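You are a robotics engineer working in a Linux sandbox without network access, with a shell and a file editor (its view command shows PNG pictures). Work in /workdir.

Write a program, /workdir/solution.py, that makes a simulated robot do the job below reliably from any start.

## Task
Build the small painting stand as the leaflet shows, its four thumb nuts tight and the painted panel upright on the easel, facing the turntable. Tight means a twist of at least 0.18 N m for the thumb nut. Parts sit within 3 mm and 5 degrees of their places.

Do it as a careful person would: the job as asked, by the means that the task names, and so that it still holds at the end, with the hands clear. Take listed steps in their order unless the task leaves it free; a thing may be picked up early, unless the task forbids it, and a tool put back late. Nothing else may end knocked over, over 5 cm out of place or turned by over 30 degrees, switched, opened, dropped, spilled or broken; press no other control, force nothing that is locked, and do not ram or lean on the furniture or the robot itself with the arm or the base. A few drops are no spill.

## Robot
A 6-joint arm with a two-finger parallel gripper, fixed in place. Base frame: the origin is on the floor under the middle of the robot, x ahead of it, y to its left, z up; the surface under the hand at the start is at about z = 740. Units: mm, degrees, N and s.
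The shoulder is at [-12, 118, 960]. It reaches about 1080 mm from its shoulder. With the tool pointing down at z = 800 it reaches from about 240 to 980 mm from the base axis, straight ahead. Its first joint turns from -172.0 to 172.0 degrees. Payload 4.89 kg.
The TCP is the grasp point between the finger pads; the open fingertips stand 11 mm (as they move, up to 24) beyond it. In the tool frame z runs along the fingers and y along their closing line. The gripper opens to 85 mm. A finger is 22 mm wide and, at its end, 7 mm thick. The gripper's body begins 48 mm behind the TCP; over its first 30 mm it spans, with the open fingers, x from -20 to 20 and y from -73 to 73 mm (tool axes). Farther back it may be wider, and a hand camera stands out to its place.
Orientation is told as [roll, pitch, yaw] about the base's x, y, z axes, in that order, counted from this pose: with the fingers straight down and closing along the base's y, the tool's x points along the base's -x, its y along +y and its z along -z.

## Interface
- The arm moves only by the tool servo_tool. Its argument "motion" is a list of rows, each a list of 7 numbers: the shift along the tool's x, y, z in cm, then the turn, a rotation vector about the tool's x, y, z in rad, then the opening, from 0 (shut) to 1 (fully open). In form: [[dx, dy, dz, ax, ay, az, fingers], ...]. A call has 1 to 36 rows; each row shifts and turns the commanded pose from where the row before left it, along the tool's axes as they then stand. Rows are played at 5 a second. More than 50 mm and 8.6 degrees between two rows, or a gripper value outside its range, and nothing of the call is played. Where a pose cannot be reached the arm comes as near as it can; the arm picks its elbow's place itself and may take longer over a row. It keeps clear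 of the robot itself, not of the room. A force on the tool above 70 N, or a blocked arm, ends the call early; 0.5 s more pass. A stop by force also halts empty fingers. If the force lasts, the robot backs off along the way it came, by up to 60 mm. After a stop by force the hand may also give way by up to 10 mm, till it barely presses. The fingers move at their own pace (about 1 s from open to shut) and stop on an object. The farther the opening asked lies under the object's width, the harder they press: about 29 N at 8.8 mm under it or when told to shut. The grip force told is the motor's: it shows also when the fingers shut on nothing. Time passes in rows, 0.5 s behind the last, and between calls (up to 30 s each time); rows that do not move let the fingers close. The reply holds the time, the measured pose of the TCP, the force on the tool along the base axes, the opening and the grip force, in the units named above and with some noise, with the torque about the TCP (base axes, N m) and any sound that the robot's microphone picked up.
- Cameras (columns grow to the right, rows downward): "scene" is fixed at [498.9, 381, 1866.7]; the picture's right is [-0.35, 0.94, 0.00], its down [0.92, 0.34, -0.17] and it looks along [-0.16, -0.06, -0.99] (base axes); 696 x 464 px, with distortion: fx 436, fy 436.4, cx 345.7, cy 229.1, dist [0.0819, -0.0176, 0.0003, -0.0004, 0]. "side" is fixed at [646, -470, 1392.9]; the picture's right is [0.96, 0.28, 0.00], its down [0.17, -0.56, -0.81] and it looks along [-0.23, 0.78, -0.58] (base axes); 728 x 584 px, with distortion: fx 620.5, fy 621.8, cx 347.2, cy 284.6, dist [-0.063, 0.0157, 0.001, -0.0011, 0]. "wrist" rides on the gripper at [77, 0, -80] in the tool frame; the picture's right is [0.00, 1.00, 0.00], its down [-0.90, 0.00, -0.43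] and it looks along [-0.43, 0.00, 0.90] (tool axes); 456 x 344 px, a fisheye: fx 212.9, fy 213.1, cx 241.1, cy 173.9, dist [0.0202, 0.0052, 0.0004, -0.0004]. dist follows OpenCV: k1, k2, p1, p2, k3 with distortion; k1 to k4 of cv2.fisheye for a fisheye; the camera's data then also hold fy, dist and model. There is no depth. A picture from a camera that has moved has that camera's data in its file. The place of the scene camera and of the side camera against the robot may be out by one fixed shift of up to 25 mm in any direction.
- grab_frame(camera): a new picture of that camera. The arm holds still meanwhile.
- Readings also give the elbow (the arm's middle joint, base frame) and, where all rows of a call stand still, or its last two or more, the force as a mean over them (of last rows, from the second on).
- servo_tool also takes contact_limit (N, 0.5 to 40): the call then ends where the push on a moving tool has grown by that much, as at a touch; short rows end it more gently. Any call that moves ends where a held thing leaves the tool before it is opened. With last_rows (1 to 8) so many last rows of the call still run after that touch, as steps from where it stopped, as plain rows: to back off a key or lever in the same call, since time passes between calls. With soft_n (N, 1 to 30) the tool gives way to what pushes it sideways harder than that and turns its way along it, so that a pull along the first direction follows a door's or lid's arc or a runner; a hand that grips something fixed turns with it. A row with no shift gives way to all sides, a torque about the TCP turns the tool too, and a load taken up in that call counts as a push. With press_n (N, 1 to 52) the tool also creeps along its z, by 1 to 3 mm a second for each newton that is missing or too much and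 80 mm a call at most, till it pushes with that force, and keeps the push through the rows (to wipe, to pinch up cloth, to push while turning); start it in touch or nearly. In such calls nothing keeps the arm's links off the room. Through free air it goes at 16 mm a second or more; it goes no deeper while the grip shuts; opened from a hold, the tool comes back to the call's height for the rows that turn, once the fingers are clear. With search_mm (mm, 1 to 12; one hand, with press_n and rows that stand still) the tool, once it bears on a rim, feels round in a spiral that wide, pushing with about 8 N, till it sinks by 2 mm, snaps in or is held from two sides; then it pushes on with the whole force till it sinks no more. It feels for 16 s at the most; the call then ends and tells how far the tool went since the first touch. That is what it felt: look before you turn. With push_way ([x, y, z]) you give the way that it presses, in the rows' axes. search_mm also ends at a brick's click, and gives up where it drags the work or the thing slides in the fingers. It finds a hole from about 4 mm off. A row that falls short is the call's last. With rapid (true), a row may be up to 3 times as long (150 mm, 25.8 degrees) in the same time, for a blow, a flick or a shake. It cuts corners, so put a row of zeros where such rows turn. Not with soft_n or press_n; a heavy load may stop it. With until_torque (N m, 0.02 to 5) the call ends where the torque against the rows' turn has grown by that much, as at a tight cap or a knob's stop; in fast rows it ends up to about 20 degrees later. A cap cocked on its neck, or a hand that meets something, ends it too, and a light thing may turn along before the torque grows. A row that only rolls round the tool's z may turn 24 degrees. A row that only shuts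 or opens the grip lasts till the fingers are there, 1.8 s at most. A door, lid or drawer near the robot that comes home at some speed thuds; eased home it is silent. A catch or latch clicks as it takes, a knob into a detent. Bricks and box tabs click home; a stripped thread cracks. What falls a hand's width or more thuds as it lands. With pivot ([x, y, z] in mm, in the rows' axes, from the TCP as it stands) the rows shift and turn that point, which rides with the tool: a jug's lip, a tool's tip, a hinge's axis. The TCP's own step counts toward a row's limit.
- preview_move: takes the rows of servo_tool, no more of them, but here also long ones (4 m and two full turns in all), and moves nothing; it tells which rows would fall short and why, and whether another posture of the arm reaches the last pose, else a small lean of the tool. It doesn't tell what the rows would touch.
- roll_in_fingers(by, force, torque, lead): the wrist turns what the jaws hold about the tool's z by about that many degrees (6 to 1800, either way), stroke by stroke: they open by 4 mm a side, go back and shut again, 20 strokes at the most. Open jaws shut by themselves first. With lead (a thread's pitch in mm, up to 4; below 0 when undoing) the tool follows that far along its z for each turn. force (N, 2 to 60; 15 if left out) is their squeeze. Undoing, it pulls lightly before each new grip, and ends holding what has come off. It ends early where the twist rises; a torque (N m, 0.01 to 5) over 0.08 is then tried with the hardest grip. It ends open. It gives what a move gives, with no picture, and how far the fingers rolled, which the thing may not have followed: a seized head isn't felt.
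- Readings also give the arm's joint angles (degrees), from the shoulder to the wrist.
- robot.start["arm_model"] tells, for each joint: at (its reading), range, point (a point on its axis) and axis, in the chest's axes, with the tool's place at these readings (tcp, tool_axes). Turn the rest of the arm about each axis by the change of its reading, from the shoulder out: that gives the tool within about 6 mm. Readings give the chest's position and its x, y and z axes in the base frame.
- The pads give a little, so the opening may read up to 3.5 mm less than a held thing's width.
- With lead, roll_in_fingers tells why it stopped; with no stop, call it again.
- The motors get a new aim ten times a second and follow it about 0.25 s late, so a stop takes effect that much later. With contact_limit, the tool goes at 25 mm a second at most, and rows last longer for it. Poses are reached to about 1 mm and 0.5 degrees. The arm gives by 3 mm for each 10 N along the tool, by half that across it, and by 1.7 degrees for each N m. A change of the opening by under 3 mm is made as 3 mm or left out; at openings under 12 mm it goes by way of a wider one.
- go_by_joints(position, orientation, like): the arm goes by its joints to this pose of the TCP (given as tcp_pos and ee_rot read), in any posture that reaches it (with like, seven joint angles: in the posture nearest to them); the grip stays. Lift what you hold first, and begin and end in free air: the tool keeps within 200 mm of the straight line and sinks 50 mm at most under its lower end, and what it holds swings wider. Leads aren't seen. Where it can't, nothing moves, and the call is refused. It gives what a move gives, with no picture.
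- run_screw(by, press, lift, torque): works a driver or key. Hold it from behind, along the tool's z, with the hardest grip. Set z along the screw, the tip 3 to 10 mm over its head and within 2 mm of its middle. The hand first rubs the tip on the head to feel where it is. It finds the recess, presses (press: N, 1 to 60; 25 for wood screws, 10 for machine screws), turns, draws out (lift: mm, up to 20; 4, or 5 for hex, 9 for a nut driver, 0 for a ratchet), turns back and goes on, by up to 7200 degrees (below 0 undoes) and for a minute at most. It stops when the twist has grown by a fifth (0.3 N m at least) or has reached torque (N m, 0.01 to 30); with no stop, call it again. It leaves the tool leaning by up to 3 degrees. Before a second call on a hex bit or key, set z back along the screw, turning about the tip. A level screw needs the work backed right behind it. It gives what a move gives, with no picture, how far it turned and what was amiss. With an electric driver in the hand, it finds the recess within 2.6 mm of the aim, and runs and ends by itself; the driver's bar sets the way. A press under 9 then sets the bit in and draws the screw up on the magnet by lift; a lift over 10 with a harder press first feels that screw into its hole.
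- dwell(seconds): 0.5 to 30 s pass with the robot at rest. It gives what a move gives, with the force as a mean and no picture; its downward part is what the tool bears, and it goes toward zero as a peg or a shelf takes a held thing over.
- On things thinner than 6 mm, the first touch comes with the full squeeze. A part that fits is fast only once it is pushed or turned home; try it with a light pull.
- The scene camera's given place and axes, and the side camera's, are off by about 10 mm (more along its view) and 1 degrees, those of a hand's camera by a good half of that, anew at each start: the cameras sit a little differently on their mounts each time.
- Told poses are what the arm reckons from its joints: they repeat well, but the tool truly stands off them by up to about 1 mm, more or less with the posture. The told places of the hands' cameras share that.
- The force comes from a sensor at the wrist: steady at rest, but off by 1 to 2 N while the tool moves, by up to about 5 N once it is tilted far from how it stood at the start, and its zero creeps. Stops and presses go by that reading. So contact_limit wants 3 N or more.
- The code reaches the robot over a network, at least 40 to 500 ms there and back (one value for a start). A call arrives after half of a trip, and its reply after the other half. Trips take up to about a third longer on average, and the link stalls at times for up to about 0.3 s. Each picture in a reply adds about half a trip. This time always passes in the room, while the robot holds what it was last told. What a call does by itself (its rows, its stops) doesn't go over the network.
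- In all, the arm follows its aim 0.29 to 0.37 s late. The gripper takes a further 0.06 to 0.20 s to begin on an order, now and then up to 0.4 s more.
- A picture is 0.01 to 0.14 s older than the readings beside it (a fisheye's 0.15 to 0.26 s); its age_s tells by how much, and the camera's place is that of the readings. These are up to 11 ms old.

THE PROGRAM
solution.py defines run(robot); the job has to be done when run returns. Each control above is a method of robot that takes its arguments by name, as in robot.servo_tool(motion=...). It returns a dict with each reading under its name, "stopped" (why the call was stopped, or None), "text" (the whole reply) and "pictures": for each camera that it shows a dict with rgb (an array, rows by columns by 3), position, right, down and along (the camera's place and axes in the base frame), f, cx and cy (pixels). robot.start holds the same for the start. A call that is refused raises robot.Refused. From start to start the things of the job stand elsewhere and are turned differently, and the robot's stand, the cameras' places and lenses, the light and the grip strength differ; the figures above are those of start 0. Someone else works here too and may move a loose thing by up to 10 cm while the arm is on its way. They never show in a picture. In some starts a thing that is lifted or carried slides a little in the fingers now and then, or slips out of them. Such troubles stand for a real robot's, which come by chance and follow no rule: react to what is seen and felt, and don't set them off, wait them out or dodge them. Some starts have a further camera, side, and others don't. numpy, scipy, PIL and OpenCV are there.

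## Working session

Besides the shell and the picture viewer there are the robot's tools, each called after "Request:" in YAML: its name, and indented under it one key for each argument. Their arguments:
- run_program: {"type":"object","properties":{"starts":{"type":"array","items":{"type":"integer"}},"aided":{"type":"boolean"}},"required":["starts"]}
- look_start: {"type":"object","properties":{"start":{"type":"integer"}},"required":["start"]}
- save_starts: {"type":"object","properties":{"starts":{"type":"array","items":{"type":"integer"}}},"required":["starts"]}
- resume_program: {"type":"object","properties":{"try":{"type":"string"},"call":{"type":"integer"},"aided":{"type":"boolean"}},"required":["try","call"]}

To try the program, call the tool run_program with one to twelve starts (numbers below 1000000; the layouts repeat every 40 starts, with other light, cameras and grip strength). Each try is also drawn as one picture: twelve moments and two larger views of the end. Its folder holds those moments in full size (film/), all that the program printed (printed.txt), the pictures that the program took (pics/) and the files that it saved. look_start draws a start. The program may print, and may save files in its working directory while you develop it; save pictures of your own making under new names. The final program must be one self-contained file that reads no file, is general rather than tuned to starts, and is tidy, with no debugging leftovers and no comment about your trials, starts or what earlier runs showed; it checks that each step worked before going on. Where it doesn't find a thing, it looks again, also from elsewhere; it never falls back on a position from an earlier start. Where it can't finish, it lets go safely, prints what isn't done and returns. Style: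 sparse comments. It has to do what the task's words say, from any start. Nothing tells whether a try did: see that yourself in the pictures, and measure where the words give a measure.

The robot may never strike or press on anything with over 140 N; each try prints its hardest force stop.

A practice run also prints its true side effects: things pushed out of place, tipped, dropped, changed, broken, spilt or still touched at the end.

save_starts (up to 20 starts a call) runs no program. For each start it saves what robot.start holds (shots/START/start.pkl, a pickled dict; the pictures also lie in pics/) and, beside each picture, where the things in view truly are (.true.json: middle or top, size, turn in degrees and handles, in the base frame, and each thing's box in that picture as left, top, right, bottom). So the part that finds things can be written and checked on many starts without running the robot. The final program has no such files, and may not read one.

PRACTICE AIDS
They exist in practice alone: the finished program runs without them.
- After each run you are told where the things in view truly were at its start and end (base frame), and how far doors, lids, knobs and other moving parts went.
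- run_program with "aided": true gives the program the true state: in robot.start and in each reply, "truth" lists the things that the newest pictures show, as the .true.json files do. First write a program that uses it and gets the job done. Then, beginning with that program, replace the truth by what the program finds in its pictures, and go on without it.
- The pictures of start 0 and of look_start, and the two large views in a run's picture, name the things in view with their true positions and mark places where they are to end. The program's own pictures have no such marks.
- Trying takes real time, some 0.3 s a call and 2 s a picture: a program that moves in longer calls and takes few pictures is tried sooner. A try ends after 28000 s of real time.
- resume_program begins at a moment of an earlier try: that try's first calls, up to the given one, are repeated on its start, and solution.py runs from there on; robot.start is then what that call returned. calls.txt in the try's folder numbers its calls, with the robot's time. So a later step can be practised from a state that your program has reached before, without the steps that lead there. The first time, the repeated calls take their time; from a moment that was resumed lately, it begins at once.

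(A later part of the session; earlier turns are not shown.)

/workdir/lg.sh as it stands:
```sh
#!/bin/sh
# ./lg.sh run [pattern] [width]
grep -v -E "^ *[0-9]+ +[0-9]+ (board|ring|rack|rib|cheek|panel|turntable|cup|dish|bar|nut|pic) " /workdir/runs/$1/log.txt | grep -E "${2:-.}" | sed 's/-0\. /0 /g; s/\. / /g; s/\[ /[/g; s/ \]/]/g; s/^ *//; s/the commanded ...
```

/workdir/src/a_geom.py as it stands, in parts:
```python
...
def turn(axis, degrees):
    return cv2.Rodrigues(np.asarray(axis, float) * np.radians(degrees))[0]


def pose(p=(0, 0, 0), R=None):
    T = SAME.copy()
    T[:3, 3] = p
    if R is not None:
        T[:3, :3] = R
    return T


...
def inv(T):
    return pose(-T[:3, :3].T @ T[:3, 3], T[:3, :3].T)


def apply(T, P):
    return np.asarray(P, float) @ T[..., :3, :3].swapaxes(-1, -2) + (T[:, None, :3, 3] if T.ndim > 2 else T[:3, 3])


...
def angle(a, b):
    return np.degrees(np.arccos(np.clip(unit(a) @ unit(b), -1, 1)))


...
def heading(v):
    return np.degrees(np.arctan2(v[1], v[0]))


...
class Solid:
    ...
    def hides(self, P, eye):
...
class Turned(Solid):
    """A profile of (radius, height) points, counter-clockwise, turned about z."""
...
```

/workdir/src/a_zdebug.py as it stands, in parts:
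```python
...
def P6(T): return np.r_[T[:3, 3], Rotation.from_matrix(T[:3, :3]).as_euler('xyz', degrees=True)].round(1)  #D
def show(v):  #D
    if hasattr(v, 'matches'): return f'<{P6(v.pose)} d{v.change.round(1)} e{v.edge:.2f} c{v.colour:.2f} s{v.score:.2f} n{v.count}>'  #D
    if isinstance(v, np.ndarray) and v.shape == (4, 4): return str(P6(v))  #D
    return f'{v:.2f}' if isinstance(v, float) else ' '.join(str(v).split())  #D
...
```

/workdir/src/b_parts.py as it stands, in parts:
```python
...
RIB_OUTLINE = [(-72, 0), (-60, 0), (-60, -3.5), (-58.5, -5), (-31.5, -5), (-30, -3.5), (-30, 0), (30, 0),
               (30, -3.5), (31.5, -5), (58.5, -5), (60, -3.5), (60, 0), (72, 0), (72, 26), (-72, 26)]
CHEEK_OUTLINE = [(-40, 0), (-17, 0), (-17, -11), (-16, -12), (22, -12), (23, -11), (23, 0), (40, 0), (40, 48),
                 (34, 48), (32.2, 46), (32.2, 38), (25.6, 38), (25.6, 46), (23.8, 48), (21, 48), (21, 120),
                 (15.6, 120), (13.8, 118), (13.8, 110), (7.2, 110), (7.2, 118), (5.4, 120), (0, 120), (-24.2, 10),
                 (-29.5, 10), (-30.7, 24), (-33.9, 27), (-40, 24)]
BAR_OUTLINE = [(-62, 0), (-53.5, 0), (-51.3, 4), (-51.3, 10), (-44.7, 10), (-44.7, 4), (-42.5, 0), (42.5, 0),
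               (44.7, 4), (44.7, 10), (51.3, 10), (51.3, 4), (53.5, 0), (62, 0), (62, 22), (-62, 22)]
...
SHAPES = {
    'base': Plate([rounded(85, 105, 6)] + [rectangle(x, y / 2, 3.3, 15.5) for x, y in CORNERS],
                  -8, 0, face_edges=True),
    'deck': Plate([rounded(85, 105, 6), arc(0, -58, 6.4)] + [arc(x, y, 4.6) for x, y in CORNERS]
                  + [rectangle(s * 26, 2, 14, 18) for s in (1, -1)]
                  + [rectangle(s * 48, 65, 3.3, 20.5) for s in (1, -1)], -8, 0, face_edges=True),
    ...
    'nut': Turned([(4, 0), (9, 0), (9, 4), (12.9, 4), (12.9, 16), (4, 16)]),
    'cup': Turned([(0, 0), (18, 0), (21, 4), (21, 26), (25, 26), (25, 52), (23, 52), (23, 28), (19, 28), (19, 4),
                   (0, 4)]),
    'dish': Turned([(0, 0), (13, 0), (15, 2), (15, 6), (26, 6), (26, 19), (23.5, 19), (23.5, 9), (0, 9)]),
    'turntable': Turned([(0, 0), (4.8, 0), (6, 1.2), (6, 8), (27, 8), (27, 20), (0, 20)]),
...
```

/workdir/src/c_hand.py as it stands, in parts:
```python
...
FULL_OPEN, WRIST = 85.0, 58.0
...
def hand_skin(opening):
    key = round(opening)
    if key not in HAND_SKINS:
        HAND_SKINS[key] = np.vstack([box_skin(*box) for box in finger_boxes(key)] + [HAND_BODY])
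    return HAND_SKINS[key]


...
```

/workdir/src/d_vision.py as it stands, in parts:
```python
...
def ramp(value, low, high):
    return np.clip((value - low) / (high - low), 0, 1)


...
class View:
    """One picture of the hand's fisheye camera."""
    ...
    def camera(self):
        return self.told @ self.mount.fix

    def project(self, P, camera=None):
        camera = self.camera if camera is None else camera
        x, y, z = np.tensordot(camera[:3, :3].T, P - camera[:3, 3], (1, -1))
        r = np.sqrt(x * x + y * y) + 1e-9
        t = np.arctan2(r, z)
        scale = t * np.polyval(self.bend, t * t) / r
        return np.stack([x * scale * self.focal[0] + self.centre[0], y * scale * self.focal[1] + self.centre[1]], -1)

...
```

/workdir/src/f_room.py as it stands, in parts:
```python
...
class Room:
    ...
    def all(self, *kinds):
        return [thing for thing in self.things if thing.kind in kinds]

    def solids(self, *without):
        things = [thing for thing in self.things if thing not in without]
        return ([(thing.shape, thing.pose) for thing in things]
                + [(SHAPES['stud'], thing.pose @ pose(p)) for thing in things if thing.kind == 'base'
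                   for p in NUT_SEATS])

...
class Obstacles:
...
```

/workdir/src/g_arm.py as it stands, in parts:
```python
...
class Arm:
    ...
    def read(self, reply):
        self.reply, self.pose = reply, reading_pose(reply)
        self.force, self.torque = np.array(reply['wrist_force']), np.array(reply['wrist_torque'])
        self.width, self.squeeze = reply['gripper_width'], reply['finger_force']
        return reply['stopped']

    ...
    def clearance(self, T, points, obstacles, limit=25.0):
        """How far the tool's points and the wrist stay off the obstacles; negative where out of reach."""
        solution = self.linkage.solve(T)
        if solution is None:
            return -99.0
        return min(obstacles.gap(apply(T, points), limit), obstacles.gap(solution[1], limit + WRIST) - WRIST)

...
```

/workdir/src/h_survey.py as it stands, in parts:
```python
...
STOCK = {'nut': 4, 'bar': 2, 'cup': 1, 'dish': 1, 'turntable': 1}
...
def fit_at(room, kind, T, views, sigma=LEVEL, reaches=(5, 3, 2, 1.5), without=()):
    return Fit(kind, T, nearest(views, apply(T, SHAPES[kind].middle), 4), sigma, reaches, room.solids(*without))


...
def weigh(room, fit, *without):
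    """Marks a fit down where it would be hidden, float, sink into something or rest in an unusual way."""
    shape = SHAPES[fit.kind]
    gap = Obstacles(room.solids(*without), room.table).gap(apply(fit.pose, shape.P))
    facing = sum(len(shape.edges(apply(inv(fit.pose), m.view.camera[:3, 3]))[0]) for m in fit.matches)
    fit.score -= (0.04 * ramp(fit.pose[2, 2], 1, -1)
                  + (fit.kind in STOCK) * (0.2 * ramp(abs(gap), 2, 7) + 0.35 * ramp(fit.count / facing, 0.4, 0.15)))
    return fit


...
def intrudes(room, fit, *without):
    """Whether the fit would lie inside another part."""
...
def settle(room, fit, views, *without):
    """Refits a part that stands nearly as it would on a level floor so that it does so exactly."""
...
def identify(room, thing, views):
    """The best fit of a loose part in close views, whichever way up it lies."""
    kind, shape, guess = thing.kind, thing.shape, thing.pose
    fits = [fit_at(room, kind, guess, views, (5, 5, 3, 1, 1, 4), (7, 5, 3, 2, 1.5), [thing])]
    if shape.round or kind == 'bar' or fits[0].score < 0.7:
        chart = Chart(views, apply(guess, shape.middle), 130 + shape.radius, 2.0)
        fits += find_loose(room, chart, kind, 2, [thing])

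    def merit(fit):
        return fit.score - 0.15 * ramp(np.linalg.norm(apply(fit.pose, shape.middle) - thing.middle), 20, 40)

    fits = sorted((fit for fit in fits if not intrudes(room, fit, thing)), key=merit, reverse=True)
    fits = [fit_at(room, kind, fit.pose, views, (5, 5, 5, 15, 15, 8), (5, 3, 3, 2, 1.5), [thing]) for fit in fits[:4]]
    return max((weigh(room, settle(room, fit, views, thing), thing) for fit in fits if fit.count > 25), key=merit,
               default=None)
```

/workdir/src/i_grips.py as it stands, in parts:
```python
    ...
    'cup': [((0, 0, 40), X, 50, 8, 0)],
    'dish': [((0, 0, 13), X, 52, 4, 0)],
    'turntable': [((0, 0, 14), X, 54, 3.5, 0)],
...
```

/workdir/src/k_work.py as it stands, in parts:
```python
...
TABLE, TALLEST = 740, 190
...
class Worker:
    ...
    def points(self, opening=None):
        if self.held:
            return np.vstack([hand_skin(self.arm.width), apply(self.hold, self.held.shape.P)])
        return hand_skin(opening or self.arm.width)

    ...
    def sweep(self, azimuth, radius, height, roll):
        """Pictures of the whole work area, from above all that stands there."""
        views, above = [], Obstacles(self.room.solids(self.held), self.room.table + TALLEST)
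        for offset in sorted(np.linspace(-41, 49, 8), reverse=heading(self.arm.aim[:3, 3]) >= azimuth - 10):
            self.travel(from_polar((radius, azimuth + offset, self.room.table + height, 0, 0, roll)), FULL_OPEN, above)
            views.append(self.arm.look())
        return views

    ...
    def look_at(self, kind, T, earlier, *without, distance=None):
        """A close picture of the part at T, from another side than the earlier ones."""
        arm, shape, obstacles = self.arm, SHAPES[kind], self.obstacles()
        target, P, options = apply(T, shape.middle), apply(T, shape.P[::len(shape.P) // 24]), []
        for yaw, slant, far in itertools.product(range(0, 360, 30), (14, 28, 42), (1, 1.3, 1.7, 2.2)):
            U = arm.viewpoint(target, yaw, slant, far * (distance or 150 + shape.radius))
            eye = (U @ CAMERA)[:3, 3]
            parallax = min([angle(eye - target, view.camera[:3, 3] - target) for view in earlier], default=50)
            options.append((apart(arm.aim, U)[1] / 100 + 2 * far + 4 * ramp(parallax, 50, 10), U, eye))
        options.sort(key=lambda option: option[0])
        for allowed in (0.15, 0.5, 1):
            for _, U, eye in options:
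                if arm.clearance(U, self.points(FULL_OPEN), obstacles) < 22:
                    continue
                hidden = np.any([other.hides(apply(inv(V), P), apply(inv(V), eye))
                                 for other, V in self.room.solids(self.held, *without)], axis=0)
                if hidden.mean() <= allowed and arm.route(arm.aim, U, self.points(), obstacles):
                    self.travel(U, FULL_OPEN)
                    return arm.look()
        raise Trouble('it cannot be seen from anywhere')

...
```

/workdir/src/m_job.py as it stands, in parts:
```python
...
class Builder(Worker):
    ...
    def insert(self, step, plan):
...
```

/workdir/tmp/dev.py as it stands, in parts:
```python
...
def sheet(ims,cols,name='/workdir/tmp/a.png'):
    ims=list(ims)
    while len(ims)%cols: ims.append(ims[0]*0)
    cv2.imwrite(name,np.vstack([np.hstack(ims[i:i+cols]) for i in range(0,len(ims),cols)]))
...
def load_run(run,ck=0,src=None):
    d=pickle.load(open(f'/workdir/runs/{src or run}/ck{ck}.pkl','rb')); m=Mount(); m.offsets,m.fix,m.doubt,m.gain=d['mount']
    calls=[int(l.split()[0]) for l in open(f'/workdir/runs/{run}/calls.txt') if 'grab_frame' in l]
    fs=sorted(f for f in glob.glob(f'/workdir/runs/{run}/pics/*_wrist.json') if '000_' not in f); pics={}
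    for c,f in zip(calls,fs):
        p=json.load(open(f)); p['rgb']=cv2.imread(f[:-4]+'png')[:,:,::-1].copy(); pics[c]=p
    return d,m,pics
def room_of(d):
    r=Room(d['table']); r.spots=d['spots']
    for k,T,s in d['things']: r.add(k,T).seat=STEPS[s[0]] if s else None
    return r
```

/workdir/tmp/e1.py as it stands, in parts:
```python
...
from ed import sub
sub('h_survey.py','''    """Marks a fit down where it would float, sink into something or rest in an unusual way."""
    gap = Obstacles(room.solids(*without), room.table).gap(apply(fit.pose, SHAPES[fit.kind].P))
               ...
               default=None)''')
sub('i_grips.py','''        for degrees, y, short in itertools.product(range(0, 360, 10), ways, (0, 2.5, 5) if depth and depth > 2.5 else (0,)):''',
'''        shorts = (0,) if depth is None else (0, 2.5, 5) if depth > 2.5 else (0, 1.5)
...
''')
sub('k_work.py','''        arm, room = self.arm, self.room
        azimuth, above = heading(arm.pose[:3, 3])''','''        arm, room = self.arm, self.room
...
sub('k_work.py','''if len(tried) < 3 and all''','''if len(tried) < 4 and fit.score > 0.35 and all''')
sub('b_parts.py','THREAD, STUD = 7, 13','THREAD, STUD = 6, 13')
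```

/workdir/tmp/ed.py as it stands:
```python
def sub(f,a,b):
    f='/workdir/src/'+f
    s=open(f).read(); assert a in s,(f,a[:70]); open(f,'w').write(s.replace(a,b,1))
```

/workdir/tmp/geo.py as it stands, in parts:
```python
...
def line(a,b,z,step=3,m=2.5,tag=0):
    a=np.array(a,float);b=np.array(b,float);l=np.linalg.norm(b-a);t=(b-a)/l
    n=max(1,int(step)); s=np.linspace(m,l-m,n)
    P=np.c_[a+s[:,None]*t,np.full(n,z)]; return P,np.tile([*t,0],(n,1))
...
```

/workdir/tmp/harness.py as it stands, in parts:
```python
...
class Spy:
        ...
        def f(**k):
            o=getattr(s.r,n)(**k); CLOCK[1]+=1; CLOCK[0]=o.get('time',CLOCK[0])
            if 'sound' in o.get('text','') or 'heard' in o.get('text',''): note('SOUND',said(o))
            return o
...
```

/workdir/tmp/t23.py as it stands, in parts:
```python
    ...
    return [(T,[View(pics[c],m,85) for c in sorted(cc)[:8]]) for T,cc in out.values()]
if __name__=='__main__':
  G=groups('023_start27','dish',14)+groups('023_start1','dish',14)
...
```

View /workdir/tmp/a.png

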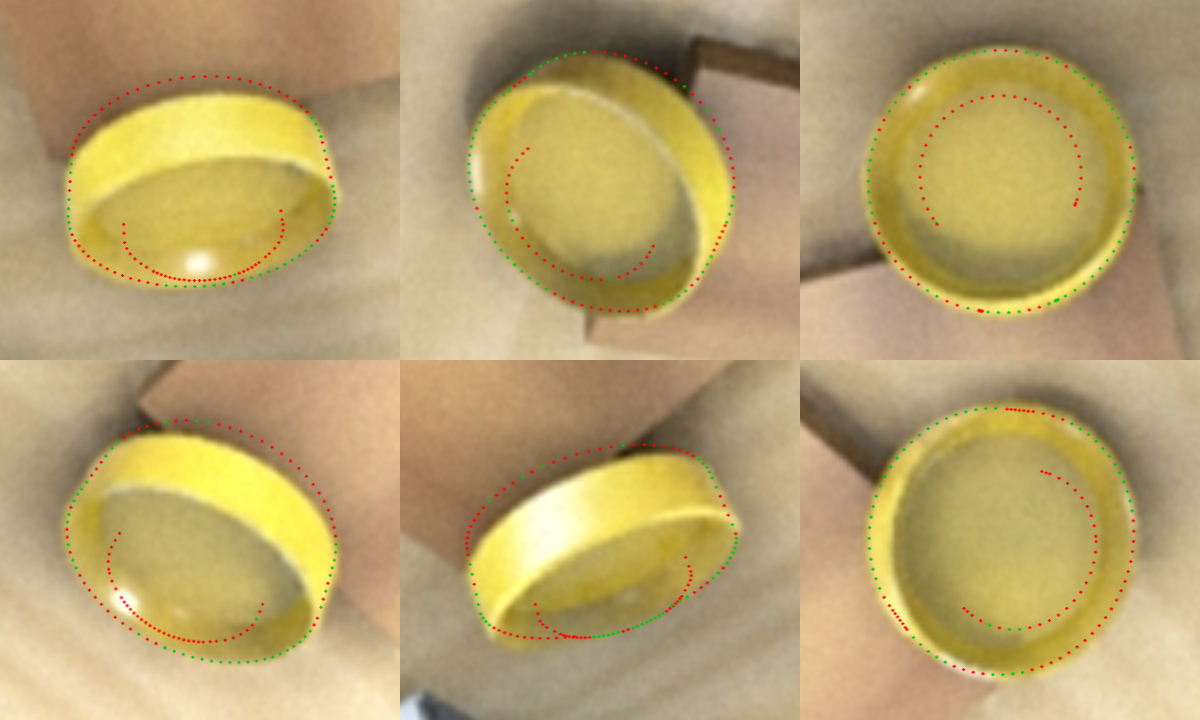

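```bash
cd /workdir && cat > tmp/e2.py <<'E'
import sys; sys.path.insert(0,'/workdir/tmp')
from ed import sub
sub('b_parts.py','''    'cup': Turned([(0, 0), (18, 0), (21, 4), (21, 26), (25, 26), (25, 52), (23, 52), (23, 28), (19, 28), (19, 4),
                   (0, 4)]),
    'dish': Turned([(0, 0), (13, 0), (15, 2), (15, 6), (26, 6), (26, 19), (23.5, 19), (23.5, 9), (0, 9)]),''',
'''    'cup': Turned([(0, 0), (18, 0), (21, 4), (21, 26), (24.9, 26), (24.9, 52), (0, 52)]),
    'dish': Turned([(0, 0), (13, 0), (15, 2), (15, 6), (25.5, 6), (25.5, 19), (0, 19)]),''')
sub('i_grips.py',"'dish': [((0, 0, 13), X, 52, 4, 0)]","'dish': [((0, 0, 13), X, 51.4, 4, 0)]")
sub('h_survey.py','''    fits = [fit_at(room, kind, fit.pose, views, (5, 5, 5, 15, 15, 8), (5, 3, 3, 2, 1.5), [thing]) for fit in fits[:4]]
    return max((weigh(room, settle(room, fit, views, thing), thing) for fit in fits if fit.count > 25), key=merit,
               default=None)''','''    fits = [tilted(fit.pose) for fit in fits[:4]]
    if fits and kind in STOCK and max(map(merit, fits)) < 0.7:
        T = max(fits, key=merit).pose
        middle = pose(apply(T, shape.middle))
        fits += [tilted(middle @ pose(R=turn(turn(Z, yaw) @ X, 25) @ R) @ pose(-shape.middle), 8, 5)
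                 for R in (T[:3, :3], turn(Z, heading(T[:3, 0]))) for yaw in range(0, 360, 60)]
    return max((fit for fit in fits if fit.count > 25), key=merit, default=None)''')
sub('h_survey.py','''    fits = sorted((fit for fit in fits if not intrudes(room, fit, thing)), key=merit''','''    def tilted(T, *reaches):
        fit = fit_at(room, kind, T, views, (5, 5, 5, 15, 15, 8), (*reaches, 5, 3, 3, 2, 1.5), [thing])
        return weigh(room, settle(room, fit, views, thing), thing)

    fits = sorted((fit for fit in fits if not intrudes(room, fit, thing)), key=merit''')
sub('h_survey.py','''ramp(fit.count / facing, 0.4, 0.15)''','''ramp(fit.count / (facing + 1), 0.4, 0.15)''')
sub('k_work.py','''        views, above = [], Obstacles(self.room.solids(self.held), self.room.table + TALLEST)
''','''        views = []
''')
sub('k_work.py','''0, 0, roll)), FULL_OPEN, above)''','''0, 0, roll)), FULL_OPEN)''')
sub('k_work.py','''                if arm.clearance(U, self.points(FULL_OPEN), obstacles) < 22:''','''                if arm.clearance(U, hand, obstacles) < 22:''')
sub('k_work.py','''        options.sort(key=lambda option: option[0])
''','''        options.sort(key=lambda option: option[0])
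        hand = np.vstack([self.points(FULL_OPEN), hand_skin(20)])
''')
E
python3 tmp/e2.py; cat > tmp/t24.py <<'E'
exec(open('/workdir/tmp/dev.py').read())
import time
d,m,pics=load_run('023_start3',14); r=room_of(d); th=r.all('dish')[0]; print(P6(th.pose))
for cs in ((626,628),(626,628,630),(654,656),(654,656,658),(683,685)):
    vs=[View(pics[c],m,85) for c in cs]; t=time.time(); f=identify(r,th,vs); print(show(f),apply(f.pose,SHAPES['dish'].middle),angle(f.pose[:3,2],Z),time.time()-t)
ims=[]
for run,cs in (('023_start0',(556,582,594)),('023_start27',(0,))):
    d,m,pics=load_run(run,9); r=room_of(d)
    if cs==(0,): cs=[int(l.split()[0]) for l in open(f'/workdir/runs/{run}/log.txt') if ' hold <' in l and 540<int(l.split()[0])<610]
    for c in cs[:3]:
        v=View(pics[c],m,6)
        ims.append(cv2.resize(v.rgb[110:344,150:330,::-1],None,fx=2.4,fy=2.4,interpolation=cv2.INTER_CUBIC))
sheet(ims,3)
E
python3 tmp/t24.py; for s in 1 3 7 27; do ./lg.sh 023_start$s "." 230 | sed -n '/STEP 9/,/STEP 11/p' | grep -E "hold|check|down|search|TROU" | head -12|cut -d' ' -f1,3-; echo; done
```

```text
[269.3 871.2 769.4 176.9  -0.2  -0.4]
<[265.3 866.5 748.6 -27.3  19.2 -10.6] d[ -2.2  -2.4  -4.9 -11.6   0.8   1.3] e0.85 c0.74 s0.79 n178> [268.85 870.27 756.62] 32.916228853249265 3.328860282897949
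<[265.3 866.5 748.8 -25.1  21.8  -4.3] d[ -0.5  -1.6   0.4 -15.6  32.   -2.1] e0.83 c0.77 s0.80 n267> [268.83 870.23 756.76] 32.76315899724349 3.8843798637390137
<[265.  866.7 748.5 -26.   21.5  -7.9] d[ -1.7  -1.5  -0.1 -36.3   1.7   4.2] e0.76 c0.64 s0.70 n194> [268.71 870.44 756.47] 33.23503319580185 2.854712963104248
<[264.9 866.9 748.4 -25.   22.8  -5.4] d[ -1.   -0.8   0.3 -11.    1.9   1.2] e0.78 c0.68 s0.73 n283> [268.61 870.6  756.32] 33.29948966947174 4.984532356262207
<[265.4 866.7 748.5 -24.7  22.9  -4.8] d[ -1.3  -1.5  -3.4 -10.9  45.4  -4.1] e0.75 c0.62 s0.68 n193> [269.08 870.37 756.45] 33.223623537775474 3.4433233737945557
550 1174 hold <[268.2 399.2 812 0 0.2 131.7] d[0.7 0 0 0.1 -0.1 -0.1] e0.63 c0.03 s0.33 n111> <[268.6 399.5 811.8 -0.2 0.3 131.7] d[0.7 0.2 0.2 0.2 -0.4 -0.1] e0.63 c0.02 s0.33 n110>
550 1174 hold again <[270.6 401.2 804.4 -0.8 0.3 131.5] d[-0.7 0.1 -0.3 0.2 -0.9 0] e0.64 c0.00 s0.32 n114>
552 1180 down True -0.65 [-0.4 1 -0.7 0.1 0.1 -0.1] [-0.2 0.5 0.9] [-0.1 0 0]
555 1182 check <[267.6 399.4 784.4 0.1 0 131.6] d[-1 -0.9 -0.5 -0.1 0.1 -0.2] e0.73 c0.04 s0.38 n158> [-0.5 0.9 -0.6 0.1 0.1 -0.1]
574 1222 hold <[332.6 328.3 812.6 -0.1 0.1 131.9] d[0.2 0.1 0 0 0 -0.1] e0.64 c0.01 s0.33 n108> <[332.5 328.1 812.9 -0.1 0.2 131.9] d[0.4 0.2 -0.3 0.1 0 0] e0.64 c0.01 s0.32 n108>
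574 1222 hold again <[334.5 330 805.1 -1 0.1 131.9] d[-0.8 0.2 -0.4 0.1 -0.8 -0.1] e0.65 c0.00 s0.33 n114>
576 1228 down True -0.44 [-0.4 0.2 -0.4 0 0 0.3] [-0.6 0.7 1.6] [-0.1 -0.1 0]
579 1231 check <[331.1 326.1 785.3 0.8 0.6 131.7] d[-1 -1.4 0.1 -0.9 0.2 0] e0.65 c0.05 s0.35 n162> [-0.3 0.2 -0.5 0 0 0.3]

490 1127 hold <[423.4 398 811.7 -0.1 0.2 -64.9] d[0.7 -0.3 0 0 0 0.2] e0.63 c0.23 s0.43 n128> <[422.8 397.7 812.5 -0.9 0.1 -64.9] d[0 -0.3 -0.7 0.1 0.8 0.3] e0.64 c0.23 s0.43 n126>
490 1127 hold again <[421.4 397 807.8 -1 0.1 -64.8] d[1.3 -0.3 0.1 0.1 0.9 0.2] e0.67 c0.24 s0.46 n134>
492 1133 down True 0.30 [-0.1 1 0.3 0 0.1 -0.2] [-0.4 -0.5 1.3] [0 -0.1 0]
495 1137 check <[424 397.7 784.6 -0.1 0.1 -64.9] d[0.3 0.1 0.2 0 0.1 -0.2] e0.81 c0.38 s0.59 n188> [-0.2 1 0.4 0 0.1 -0.2]
514 1174 hold <[382.4 484.2 811 -0.3 0.1 -64.7] d[0.2 -0.3 0 0 0 0.3] e0.79 c0.24 s0.51 n127> <[382.4 484.2 811.1 -0.3 0.1 -64.7] d[0.2 -0.3 -0.1 0 0 0.3] e0.79 c0.24 s0.52 n127>
516 1180 down True 1.14 [-0.2 0.5 1.2 -0.2 0.2 0.1] [0.8 0.2 1] [0 0.1 0]
519 1184 check <[383.2 484.6 784.6 -0.2 0 -64.6] d[0.4 0.2 0.5 0 0.2 0.1] e0.85 c0.35 s0.60 n188> [-0.1 0.5 1.3 -0.2 0.2 0.1]

478 1178 hold <[644.5 -18 812 -0.1 0 -89.4] d[-0.1 0.1 0 0 0 0] e0.50 c0.09 s0.30 n122> <[644.4 -18 812.1 -0.2 0.1 -89.4] d[-0.2 0 -0.1 0 0.1 0] e0.50 c0.09 s0.30 n122>
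478 1178 hold again <[656.8 -17.8 807.7 6.7 0 -89.4] d[-0.2 0.3 0 0.1 -0.7 0] e0.61 c0.11 s0.36 n112>
480 1184 down True 5.96 [0.2 -0.6 6 -0.2 0 0.1] [-0.1 -0.3 0.9] [0.1 0.1 0]
481 1202 search : [-0.5, 2.4, -0.3] 5.76 [-1.2 0.1 5.7 0.3 -0.5 0.8] [1.9 -1.6 5.5]
482 1219 search : [-1.7, 0.4, 0.2] 5.76 [-1.2 0.1 5.6 1.1 -0.7 0.9] [6.7 -1.8 6.9]
490 1238 hold <[644.5 -17 811.3 0.2 0 -89.6] d[0.1 0 0 0 0 0] e0.58 c0.10 s0.34 n125> <[645.7 -17 810.9 0.8 0 -89.6] d[0 0 0.4 -0.1 -0.6 -0.1] e0.58 c0.10 s0.34 n127>
490 1238 hold again <[644.9 -17 801.9 1 0 -89.8] d[1.3 0 1.3 0 -0.8 0.1] e0.64 c0.13 s0.39 n135>
492 1244 down True 11.28 [0.2 -0.3 11.3 0 0 -0.1] [-0.7 0.1 1.1] [0 -0.1 0]
493 1261 search : [-0.2, 0.0, -0.5] 10.48 [0.6 1.2 10.4 0.6 -0.2 0.4] [3.9 -0.7 5.5]
494 1278 search : [-1.1, 1.2, 0.1] 10.78 [-0.2 -0.4 10.7 0.4 -0.4 -0.1] [3.6 -0.9 7.5]
502 1297 hold <[644.2 -17.4 811.6 -0.1 0 -89.9] d[0.3 -0.3 0 0.1 0.1 0.3] e0.59 c0.10 s0.35 n125> <[642.7 -17.5 811.8 -1 -0.1 -89.8] d[0.2 -0.2 0 0.2 0.9 0.2] e0.64 c0.11 s0.37 n126>
502 1297 hold again <[644.2 -17.4 802.5 0.4 -0.1 -90] d[1.2 -0.1 1.1 0.2 -0.4 0.4] e0.68 c0.14 s0.41 n135>

549 1230 hold <[347.5 460.8 811.9 -0.1 -0.2 128.5] d[0.5 -0.2 0 0.1 0 0.2] e0.49 c0.04 s0.26 n103> <[347 460 811.8 0.7 0 128.4] d[0.1 0 -0.1 0.3 0.8 0.3] e0.55 c0.04 s0.30 n103>
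549 1230 hold again <[349 463.5 808.2 -1.8 -0.8 129.1] d[0.5 -0.1 0 -0.5 4.3 -0.4] e0.71 c0.02 s0.37 n113>
551 1235 down True 6.81 [0.2 -0.2 6.8 -0.1 -0.1 -0.2] [0.3 -0.2 1.5] [0.1 0.1 0]
552 1242 search : [1.0, 0.6, -10.6] stopped in row 10:sank;  -3.89 [0.5 -2.8 -3.8 -0.7 -0.3 0] [0.2 -0.4 1.9]
555 1244 check <[346.9 459.9 784.4 0 -0.2 128.3] d[-0.1 -0.8 0 0.2 0.1 -0.4] e0.60 c0.03 s0.32 n176> [0.5 -3 -3.9 -0.7 -0.3 0]
574 1281 hold <[406.7 386.1 811.2 -0.1 -0.1 129.1] d[0.2 0.3 0 -0.1 0 -0.5] e0.64 c0.08 s0.36 n103> <[405.9 385.7 811 0.5 -0.4 129.3] d[0 0 0.1 -0.4 0.6 -0.7] e0.63 c0.07 s0.35 n104>
574 1281 hold again <[408.7 388.1 807.3 -2 -0.5 129.1] d[0.5 -0.1 0.2 -0.4 4.1 -0.5] e0.71 c0.07 s0.39 n114>
576 1286 down True 6.64 [0.1 -0.5 6.7 -0.2 0 0] [0.4 0.1 1.6] [0.1 0.2 0]
577 1295 search : [0.9, 2.2, -10.5] stopped in row 10:sank;  -4.26 [0.4 -3.9 -4.2 -0.8 0.2 0.1] [-0.6 -1.1 2.2]
580 1298 check <[405.6 384.8 784.8 0.3 -0.2 128.8] d[-0.9 -0.3 0 0 0.4 0.2] e0.56 c0.05 s0.30 n162> [0.4 -3.7 -4.3 -0.8 0.2 0.1]
584 1306 check <[405.9 385 783.2 0.7 -0.3 128.8] d[-0.3 0.1 -1.6 -0.2 0.7 0.2] e0.58 c0.28 s0.43 n325> [0.4 -3.7 -4.3 -0.8 0.2 0.1]
586 1314 check <[406.5 385.3 783.4 0.4 -0.2 128.6] d[0 0.3 -1.4 -0.1 0.4 0] e0.65 c0.31 s0.48 n486> [0.4 -3.7 -4.3 -0.8 0.2 0.1]
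```

View /workdir/tmp/a.png

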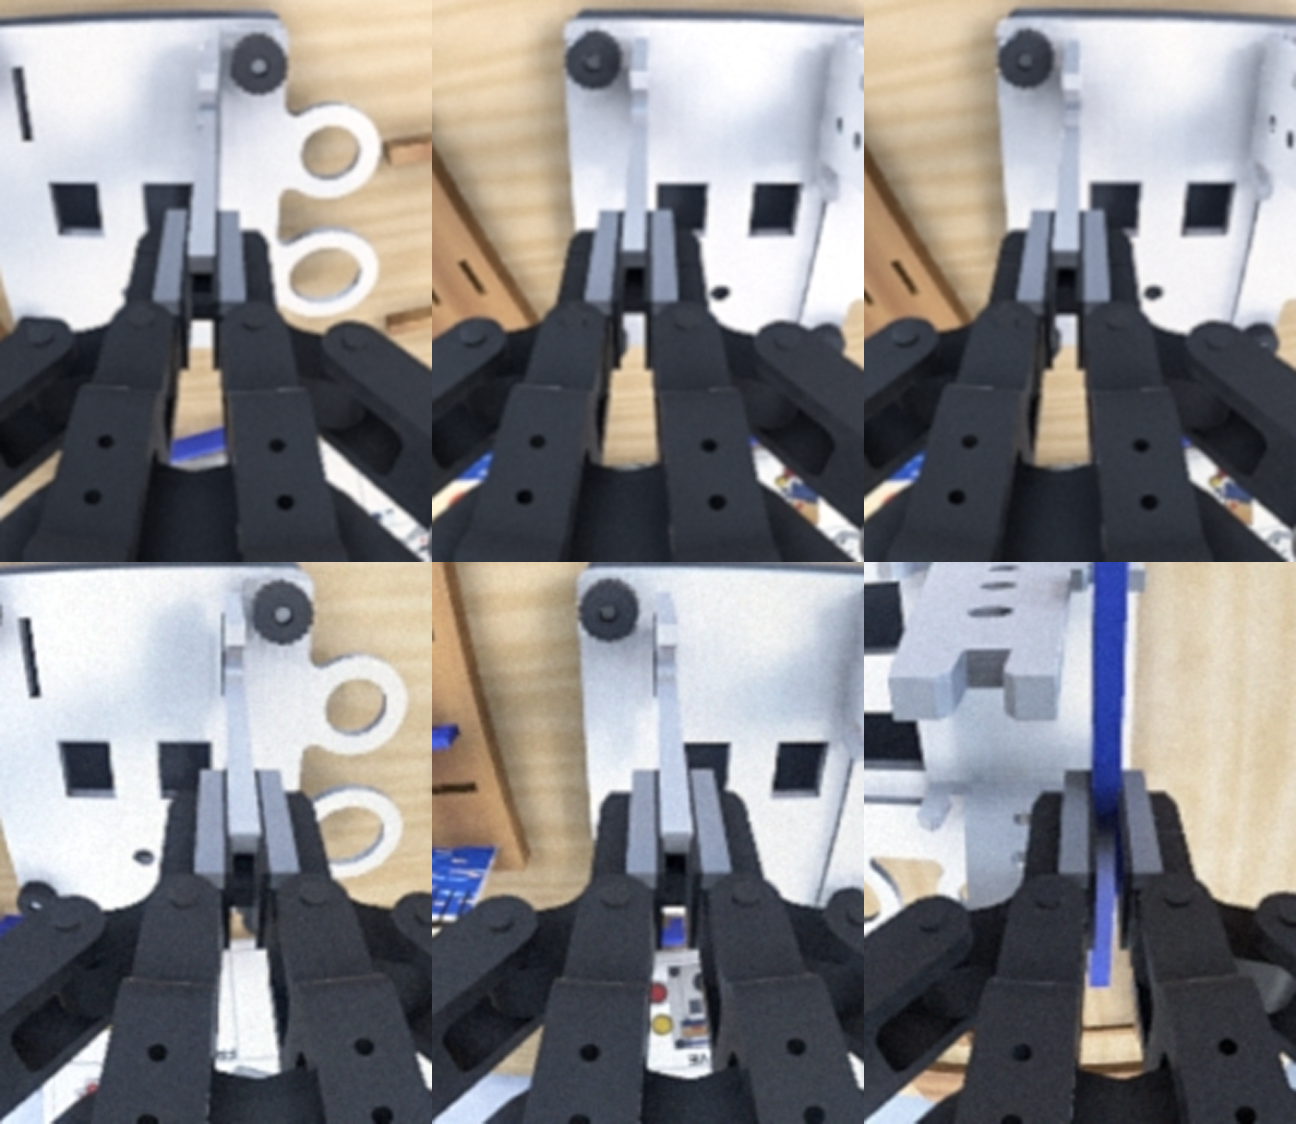

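```bash
cd /workdir && cat > tmp/holds.py <<'E'
import sys,re,glob
for f in sorted(glob.glob(f'/workdir/runs/{sys.argv[1]}_start*/log.txt')):
    out=[];kind=''
    for l in open(f):
        w=l.split()
        if w[2]=='STEP': kind=w[4]
        if w[2]=='TROUBLE' or w[2]=='SOUND': out.append(f"{w[0]}:{kind}:{' '.join(w[3:])[:45]}".replace("Trouble","").replace("'",""))
        if w[2]=='hold' and w[3]!='again' and kind!='cheek':
            ds=re.findall(r'd\[(.*?)\] e([\d.]+)',l); d=[float(x) for x in ds[1][0].split()]
            if max(abs(d[0]),abs(d[2]),abs(d[4]))>1.6 or float(ds[0][1])<0.6: out.append(f"{w[0]}:{kind} e{ds[0][1]}/{ds[1][1]} x{d[0]} z{d[2]} sw{d[4]}")
        if w[2]=='down' and abs(float(w[4]))>1.5: out.append(f"{w[0]}:{kind} short {w[4]}")
    print(f.split('/')[-2],' | '.join(o for o in out if 'jams' not in o and 'clear way' not in o)[:int(sys.argv[2]) if len(sys.argv)>2 else 1500])
E
python3 tmp/holds.py 023 1300
```

```text
023_start0 52:rib short 4.53 | 125:ring short 18.01 | 137:ring:(it does not sit in its place) | 198:nut short 7.03 | 247:nut short 1.81 | 558:cheek short 13.28 | 584:cheek short 6.15 | 596:cheek short 5.77 | 608:cheek short 16.29 | 616:cheek:(it does not go in) | 654:cheek:(it does not sit in its place) | 795:cheek:Lost(it is not to be found)
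023_start1 250:nut e0.78/0.96 x-1.0 z1.3 sw2.4
023_start15 77:rib short 2.74 | 102:deck short 7.26 | 114:deck:(it does not sit in its place) | 134:deck short 23.23 | 159:ring short 18.89 | 171:ring:(it does not sit in its place) | 191:ring short 19.06 | 203:ring:(it does not sit in its place) | 219:ring:(the grip missed it) | 266:nut:(it is no longer where it was) | 309:nut short 6.16 | 333:nut e0.89/0.93 x-1.0 z1.8 sw-0.4 | 357:nut short 6.75 | 411:nut short 1.94
023_start22 125:ring short 6.89 | 201:nut short 5.00 | 273:nut e0.93/0.98 x-0.7 z0.9 sw2.1
023_start27 126:ring e0.81/0.56 x0.4 z0.1 sw-3.2 | 200:nut e0.93/0.97 x-0.8 z-0.4 sw2.1 | 246:nut e0.92/0.97 x-0.2 z1.0 sw-1.7 | 270:nut e0.92/0.92 x-0.1 z0.3 sw-2.3 | 551:cheek short 6.81 | 576:cheek short 6.64 | 651:cup e0.91/0.57 x0.1 z0.3 sw-2.9
023_start3 100:deck e0.16/0.99 x-0.2 z4.8 sw-0.1 | 553:bar:(there is no room to grip the bar) | 616:cup e0.83/0.63 x0.4 z-0.2 sw-2.5
023_start7 221:nut short 1.56 | 480:cheek short 5.96 | 492:cheek short 11.28 | 504:cheek short 10.42 | 512:cheek:(it does not go in) | 516:cheek short 10.40 | 542:cheek short 3.72 | 554:cheek short 2.49 | 566:cheek short 2.47 | 644:bar short -2.72 | 654:bar:(it does not sit in its place) | 678:bar:(the stand is not to be seen) | 682:bar short 1.62 | 708:bar:(the stand is not to be seen) | 738:bar:(the stand is not to be seen) | 767:bar:(the stand is not to be seen)
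023_start8 66:rib:(it is no longer where it was) | 67:rib:heard: thud, thud | 68:rib:heard: thud | 73:rib:(there is no room to grip the rib) | 79:rib:(there is no room to grip the rib) | 85:rib:(there is no room to grip the rib) | 91:rib:(there is no room to grip the rib)
```

```bash
cd /workdir && ./lg.sh 023_start15 "." 200 | sed -n '/STEP 2/,/STEP 4/p' | grep -v -E "inspect|pick <|entry|CK" | cut -d' ' -f1,3- | head -42
```

```text
82  190 STEP 2 deck
96  212 grip 24.00 21.80 [-0.4 0.4 -0.4] [0.4 -0.2 0.4 0 0.1 0]
100  218 hold <[593.9 39.7 826.9 -0.4 -0.3 -163.3] d[-0.8 0.3 0 0 0.3 -0.1] e0.97 c0.81 s0.89 n229> <[593.7 39.7 827.3 -0.2 -0.2 -163.4] d[-0.8 0.1 -0.3 -0.2 0.1 -0.1] e0.98 c0.80 s0.89 n228>
100  218 stand base <[593.7 39.8 751.6 0 0 -163.2] d[0.4 -1 0.1 0 0 0.2] e0.43 c-0.09 s0.17 n24>
102  224 down True 7.26 [0.7 -0.4 7.3 -0.1 -0.1 -0.2] [-0.5 -0.4 -3.8] [0 0 -0.]
103  233 search : [-2.5, -0.1, -4.7] stopped in row 10:sank;  -0.84 [3 -0.4 -0.8 -0.4 0.2 -0.4] [0.7 0.2 -2.4]
106  235 stand base <[594 41.1 751.4 0 0 -163.7] d[0.6 0.2 0 0 0 -0.3] e0.00 c0.00 s0.00 n4>
106  235 check <[589.9 40.3 785.1 -0.1 -0.1 -163.6] d[-3.5 -0.6 -0.3 0 0.1 -0.2] e0.99 c0.89 s0.94 n318> [3 -0.4 -0.8 -0.4 0.2 -0.4]
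110  242 check <[589.7 40.4 784.8 -0.3 -0.1 -163.7] d[-3.7 -0.4 -0.6 0.2 0.1 -0.2] e0.97 c0.84 s0.90 n854> [3 -0.4 -0.8 -0.4 0.2 -0.4]
112  246 check <[589.6 40.6 785 -0.1 -0.1 -163.7] d[-3.8 -0.2 -0.4 0.1 0.1 -0.3] e0.96 c0.84 s0.90 n1373> [3 -0.4 -0.8 -0.4 0.2 -0.4]
114  255 TROUBLE Trouble('it does not sit in its place')
128  276 grip 24.00 21.80 [1.1 0.2 0.4] [0.5 0.3 0.3 0 -0.1 0.2]
132  279 hold <[593.7 40.9 826.7 -0.4 -0.1 -163.5] d[-0.2 0.1 0 0 0.4 -0.3] e0.97 c0.81 s0.89 n230> <[593.7 41 827.1 -0.1 -0.1 -163.5] d[-0.2 0.1 -0.4 0 0.1 -0.3] e0.98 c0.81 s0.90 n229>
132  279 stand base <[593.9 41.1 751.4 0 0 -164] d[0.6 0.2 0 0 0 -0.5] e0.50 c-0.14 s0.18 n25>
134  283 down True 23.23 [-0.2 0.2 23.2 -0.2 -0.4 -0.1] [-0.2 -0.2 -3.6] [0 0 -0.]
135  288 search : [-2.5, -0.5, -23.9] stopped in row 10:sank;  -0.97 [2.1 -0.3 -1 0 1 -0.1] [0.1 0.5 -3.9]
138  291 stand base <[594 41.1 751.5 0 0 -163.7] d[0.7 0.2 0.1 0 0 -0.3] e0.00 c0.00 s0.00 n6>
138  291 check <[591.1 40.6 785 -0.1 -0.1 -163.5] d[-2.3 -0.3 -0.5 0 0.1 0] e0.99 c0.90 s0.94 n321> [2.1 -0.3 -1 0 1 -0.1]
139  292 STEP 3 ring
153  315 grip 30.80 21.40 [0.5 0 0.2] [-0.2 0.1 0.3 0 -0.2 0]
157  323 hold <[526.9 20.4 825.6 -0.1 -0.1 -163.4] d[-0.4 0.1 0 0.1 0.1 -0.1] e0.88 c0.58 s0.73 n178> <[526.9 20.5 825.9 0.1 0 -163.4] d[-0.4 0.2 -0.3 0 0 -0.1] e0.88 c0.58 s0.73 n178>
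157  323 stand deck <[591.3 40.6 785 0 0 -163.5] d[-1.4 -0.4 -0.4 0 0 0] e0.99 c0.89 s0.94 n254>
159  326 down True 18.89 [-0.7 0.2 18.9 -0.1 0.1 0.1] [0.3 0 -0.4] [0 0 -0.]
160  332 search : [-3.4, -0.3, -19.4] stopped in row 10:sank;  -0.61 [2.8 -1.1 -0.6 -2.3 0 -0.1] [0.8 0 0.6]
163  335 stand deck <[591.4 40.6 784.9 0 0 -163.5] d[-0.6 -0.2 -0.4 0 0 0] e0.94 c0.81 s0.88 n334>
163  335 check <[522.5 20.9 790.6 0 -0.3 -163.5] d[-2.8 0.3 -0.3 -0.1 0.3 -0.1] e0.96 c0.64 s0.80 n296> [2.5 -1.2 -0.4 -2.3 0 -0.1]
167  341 check <[522.4 21 790.1 -0.2 0 -163.5] d[-2.9 0.4 -0.9 0.2 0.1 -0.1] e0.87 c0.60 s0.73 n633> [2.5 -1.2 -0.4 -2.3 0 -0.1]
169  344 check <[522.3 21.4 790.9 0 -0.1 -163.5] d[-3 0.8 -0.1 -0.1 0.1 -0.1] e0.80 c0.58 s0.69 n968> [2.5 -1.2 -0.4 -2.3 0 -0.1]
171  353 TROUBLE Trouble('it does not sit in its place')
185  383 grip 30.80 21.90 [0.8 0.6 -0.2] [0.2 0.2 0.3 0 0 0.2]
189  387 hold <[525.7 20.6 825.6 0.3 0 -163.5] d[-0.2 0.2 0 -0.2 -0.3 -0.2] e0.89 c0.58 s0.73 n178> <[525.6 20.5 825.1 0 0 -163.5] d[-0.3 0.1 0.5 -0.1 0 -0.2] e0.89 c0.59 s0.74 n178>
189  387 stand deck <[591.2 40.6 785.1 0 0 -163.5] d[-0.5 -0.2 0 0 0 -0.1] e1.00 c0.91 s0.95 n254>
191  390 down True 19.06 [0.2 0.1 19.1 0.2 0 -0.1] [-0.2 -0.3 -0.6] [0 0.1 0]
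192  407 search : [-3.2, 0.3, -1.0] stopped in row 10:sank;  -0.84 [2.3 -1.8 -0.8 -0.2 2.3 -0.7] [0.4 0.6 0.7]
195  410 stand deck <[590.4 41.9 784.8 0 0 -164.1] d[-1 1.3 -0.3 0 0 -0.6] e0.98 c0.83 s0.90 n332>
195  410 check <[522.1 21.7 791 -0.1 -0.3 -164.2] d[-3.1 1.5 0.1 0 0.3 -0.7] e0.93 c0.61 s0.77 n296> [2.3 -1.8 -0.8 -0.2 2.3 -0.7]
199  416 check <[521.9 21.8 790.3 -0.2 -0.2 -164.1] d[-3.2 1.6 -0.7 0.2 0.2 -0.7] e0.83 c0.57 s0.70 n633> [2.3 -1.8 -0.8 -0.2 2.3 -0.7]
201  420 check <[521.7 22.1 791 -0.1 0.1 -164.2] d[-3.4 2 -0.1 0.1 0 -0.7] e0.81 c0.57 s0.69 n969> [2.3 -1.8 -0.8 -0.2 2.3 -0.7]
203  428 TROUBLE Trouble('it does not sit in its place')
217  458 grip 17.60 21.70 [-14.1 -3.4 12.3] [0.3 -3.7 -3.6 0.1 0 0.1]
219  462 TROUBLE Trouble('the grip missed it')
227  473 stand deck <[589.7 42.3 784.5 0 0 -164.2] d[-1.7 1.6 -0.6 0 0 -0.7] e0.85 c0.66 s0.75 n392>
```

```bash
cd /workdir && ./lg.sh 023_start7 "." 190 | sed -n '/STEP 12/,$p' | grep -v -E "entry|CK" | cut -d' ' -f1,3- | head -20;  ./lg.sh 023_start0 "." 190 | sed -n '/^629 /,$p' | grep -v -E "entry|CK" | cut -d' ' -f1,3- | head -16
```

```text
620 1718 STEP 12 bar
626 1730 inspect bar <[745.7 -245.4 727 -13.8 0.1 169.3] d[-1.8 6.7 -13.3 12.9 -2.5 -0.1] e0.88 c0.57 s0.52 n274>
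629 1743 inspect bar <[747 -254.6 739.6 0 0 169.4] d[0 0 0 0 0 -0.] e0.86 c0.48 s0.67 n410>
632 1753 pick <[745.8 -254.6 739.5 0 0 169.3] d[-1.1 0 -0.1 0 0 -0.1] e0.99 c0.86 s0.93 n134> 3.33 [15 0 32.2 180 0 180]
637 1762 grip 6.00 40.40 [-0.1 -0.4 0.6] [0.4 0.6 -0.6 0.1 -0.1 -0.1]
642 1776 hold <[654.5 28.8 922.3 0.1 -0.1 90.1] d[0.2 0.2 0 0 0 0.1] e0.95 c0.91 s0.93 n72> <[654.5 28.8 922.9 -0.1 -1.5 90.1] d[0.5 0.2 -0.9 0.2 -1.4 0.1] e0.97 c0.90 s0.93 n72>
642 1776 stand deck <[583 29 786.5 0 -0.1 -89.7] d[0.7 -0.5 1.6 0 0 0.1] e0.84 c0.69 s0.76 n337>
644 1784 down False -2.72 [-1 -0.3 -1.8 0.1 -0.1 -0.1] [0.5 -0.3 0] [0.1 0 0]
647 1787 stand deck <[583.5 28.2 788.2 0 -0.2 -89.6] d[0.8 -1 2.5 0 0 0.1] e0.81 c0.61 s0.71 n279>
647 1787 check <[654.8 29.2 892.2 -0.2 -0.1 -89.7] d[2.8 0.7 -0.2 0 0.2 0] e0.88 c0.59 s0.73 n111> [0.1 2.2 -7 0.1 -0.2 179.8]
650 1794 check <[654.8 29 891.8 0 0.7 -89.7] d[2.9 0.4 -0.6 0.8 0 0] e0.44 c0.25 s0.34 n243> [0.1 2.2 -7 0.1 -0.2 179.8]
652 1798 check <[654.7 29.4 891.5 -0.1 0.5 -89.7] d[2.8 0.9 -0.9 0.6 0.1 0] e0.59 c0.45 s0.52 n365> [0.1 2.2 -7 0.1 -0.2 179.8]
654 1802 TROUBLE Trouble('it does not sit in its place')
660 1818 inspect bar <[654.7 29.5 884.4 0 0 90.4] d[0.1 0 0.1 0 0 0] e0.94 c0.61 s0.75 n254>
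663 1826 pick <[654.6 30.1 884.4 0 0 -89.8] d[-0.1 0.6 0 0 0 -0.1] e0.94 c0.58 s0.76 n121> 0.44 [0 0 32.2 180 0 0]
668 1835 grip 6.00 40.40 [0.3 -0.7 0] [-0.2 0.3 -1.3 0.1 -0.1 -0.1]
672 1840 hold <[651.5 26.2 940.3 0.1 0 -89.6] d[0.2 0.2 0 0 0 0] e0.95 c0.75 s0.85 n61> <[651.5 26 940.9 0.1 -0.3 -89.6] d[0.2 0.2 -0.6 0 0.3 0] e0.93 c0.74 s0.84 n61>
672 1840 stand deck <[582.5 28.4 787.1 -0.1 -0.5 -90.1] d[-0.6 -0.3 0.1 0 0 -0.5] e0.34 c0.49 s0.41 n165>
676 1850 stand deck <[582.3 29.7 784.3 0 0 -89.8] d[-0.8 0.9 -2.7 0 0 0.2] e0.53 c0.39 s0.46 n910>
678 1856 stand deck <[582.2 29.9 784.3 0 0 -89.8] d[-0.9 1.1 -2.7 0 0 0.2] e0.56 c0.40 s0.48 n1364>
629 1645 inspect cheek <[568.8 131.4 758 0 -0.1 -35.6] d[0 0 0 0 0 0.] e0.87 c0.77 s0.82 n368>
632 1653 pick <[569 131.8 758 0 -0.1 -35.7] d[0.1 0.5 0 0 0 -0.1] e0.73 c0.52 s0.62 n175> 0.41 [0 9 118.2 180 0 90]
637 1662 grip 6.10 27.60 [0.2 0.3 1.5] [-0.6 -0.2 0.1 0 -0.1 -0.3]
641 1671 hold <[347 232.5 811.5 -0.1 0 123.5] d[0.9 0 0 0.1 0 0.1] e0.66 c0.01 s0.34 n137> <[346.1 231.8 811.5 1 0 123.6] d[0.1 0 -0.1 0.1 1.1 0.1] e0.64 c0.02 s0.33 n118>
641 1671 hold again <[357.3 239 814.1 -5.7 0 124] d[-1.4 -0.4 -1.2 0.1 0.5 -0.3] e0.68 c0.02 s0.35 n92>
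641 1671 stand deck <[372.7 307.1 785.4 0 0 123.5] d[-0.6 -0.4 0.7 0 0 -0.1] e0.89 c0.71 s0.80 n209>
643 1678 down True -0.41 [0.2 0.3 -0.4 -0.1 -0.1 0.1] [-0.7 0.6 1.3] [-0.1 -0.2 0]
646 1682 stand deck <[372.6 306.9 785.7 0 0 123.2] d[-0.5 -0.4 0.7 0 0 -0.4] e0.90 c0.75 s0.83 n233>
646 1682 check <[347.7 233.1 785.4 -0.2 0 123.5] d[0.2 0 0 0.1 -0.1 0.1] e0.52 c0.04 s0.28 n177> [0 -0.1 -0.8 -0.1 -0.1 0.3]
650 1690 check <[348.5 233.4 784.8 0 0 123.4] d[1 0.5 -0.6 0 0 0] e0.52 c0.08 s0.30 n339> [0 -0.1 -0.8 -0.1 -0.1 0.3]
652 1699 check <[348.4 233.5 784.6 -0.1 0.1 123.6] d[0.8 0.6 -0.8 0 -0.2 0.2] e0.59 c0.06 s0.33 n493> [0 -0.1 -0.8 -0.1 -0.1 0.3]
654 1703 TROUBLE Trouble('it does not sit in its place')
660 1715 inspect cheek <[367.1 231.8 780.2 -98.4 78.1 -77.7] d[4.6 2.4 -1.1 -11.5 -2.3 -0.4] e0.56 c0.37 s0.44 n218>
664 1729 inspect cheek <[353.9 223.3 779.9 -76.3 72.8 -55.2] d[-6.6 -4.5 -0.9 -3.6 -6 0.4] e0.46 c0.29 s0.36 n243>
666 1736 inspect cheek <[346.7 215.7 773 -78.3 56.7 -57] d[0.4 -0.7 -1.4 -13.3 -8.8 -0.2] e0.43 c0.34 s0.37 n294>
666 1736 TROUBLE Trouble('there is no clear way')
```

```bash
cd /workdir && cat > tmp/t25.py <<'E'
exec(open('/workdir/tmp/dev.py').read())
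import re
def p6(s):
    v=[float(x) for x in s.split()]; return pose(v[:3],Rotation.from_euler('xyz',v[3:],degrees=True).as_matrix())
def cases(run,kinds):
    d,m,pics=load_run(run,1); kind=None; out=[]
    L=open(f'/workdir/runs/{run}/log.txt').read().split('\n')
    for i,l in enumerate(L):
        w=l.split()
        if len(w)<3: continue
        if w[2]=='STEP': kind=w[4]
        if w[2]=='aside': kind=w[3]
        if w[2]=='pick': grip=p6(re.findall(r'\[([^\[]*?)\]$',l)[0]); n=0
        if w[2]=='hold' and w[3]!='again' and kind in kinds:
            down=next((x.split()[4] for x in L[i:i+8] if ' down ' in x),'-')
            out.append((run[4:],int(w[0]),kind,n,View(pics[int(w[0])],m,6),inv(grip),down)); n+=1
    return out
C=[c for s in (0,1,3,7,27,15,22) for c in cases(f'023_start{s}',sys.argv[1:] or ('cheek',))]
if __name__=='__main__':
  ims=[]
  for run,c,kind,n,v,hold,down in C[:24]:
    T=v.tool@hold; loop=np.array({'cheek':CHEEK_OUTLINE,'rib':RIB_OUTLINE,'bar':BAR_OUTLINE}[kind],float)
    P=np.c_[loop,np.zeros(len(loop))]@SHAPES[kind].axes
    eye=apply(inv(T),v.camera[:3,3]); P=P[~SHAPES[kind].hides(P,eye*np.abs(1-np.abs(SHAPES[kind].axes[2])))]
    uv=v.project(apply(T,P)); k=4; u0=int(uv[:,0].mean())-18; v0=110
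    im=cv2.resize(v.rgb[v0:v0+170,u0:u0+36,::-1],None,fx=k,fy=k,interpolation=cv2.INTER_CUBIC)
    for u in uv: q=(u-(u0,v0)+.5)*k-.5; cv2.line(im,(int(q[0])-34,int(round(q[1]))),(int(q[0])-24,int(round(q[1]))),(0,0,255),1)
    cv2.putText(im,f'{run[5:]}:{c} {down}',(2,670),0,.55,(0,255,255),1); ims.append(im)
  sheet(ims,10)
E
python3 tmp/t25.py
```

```text
(no output)
```

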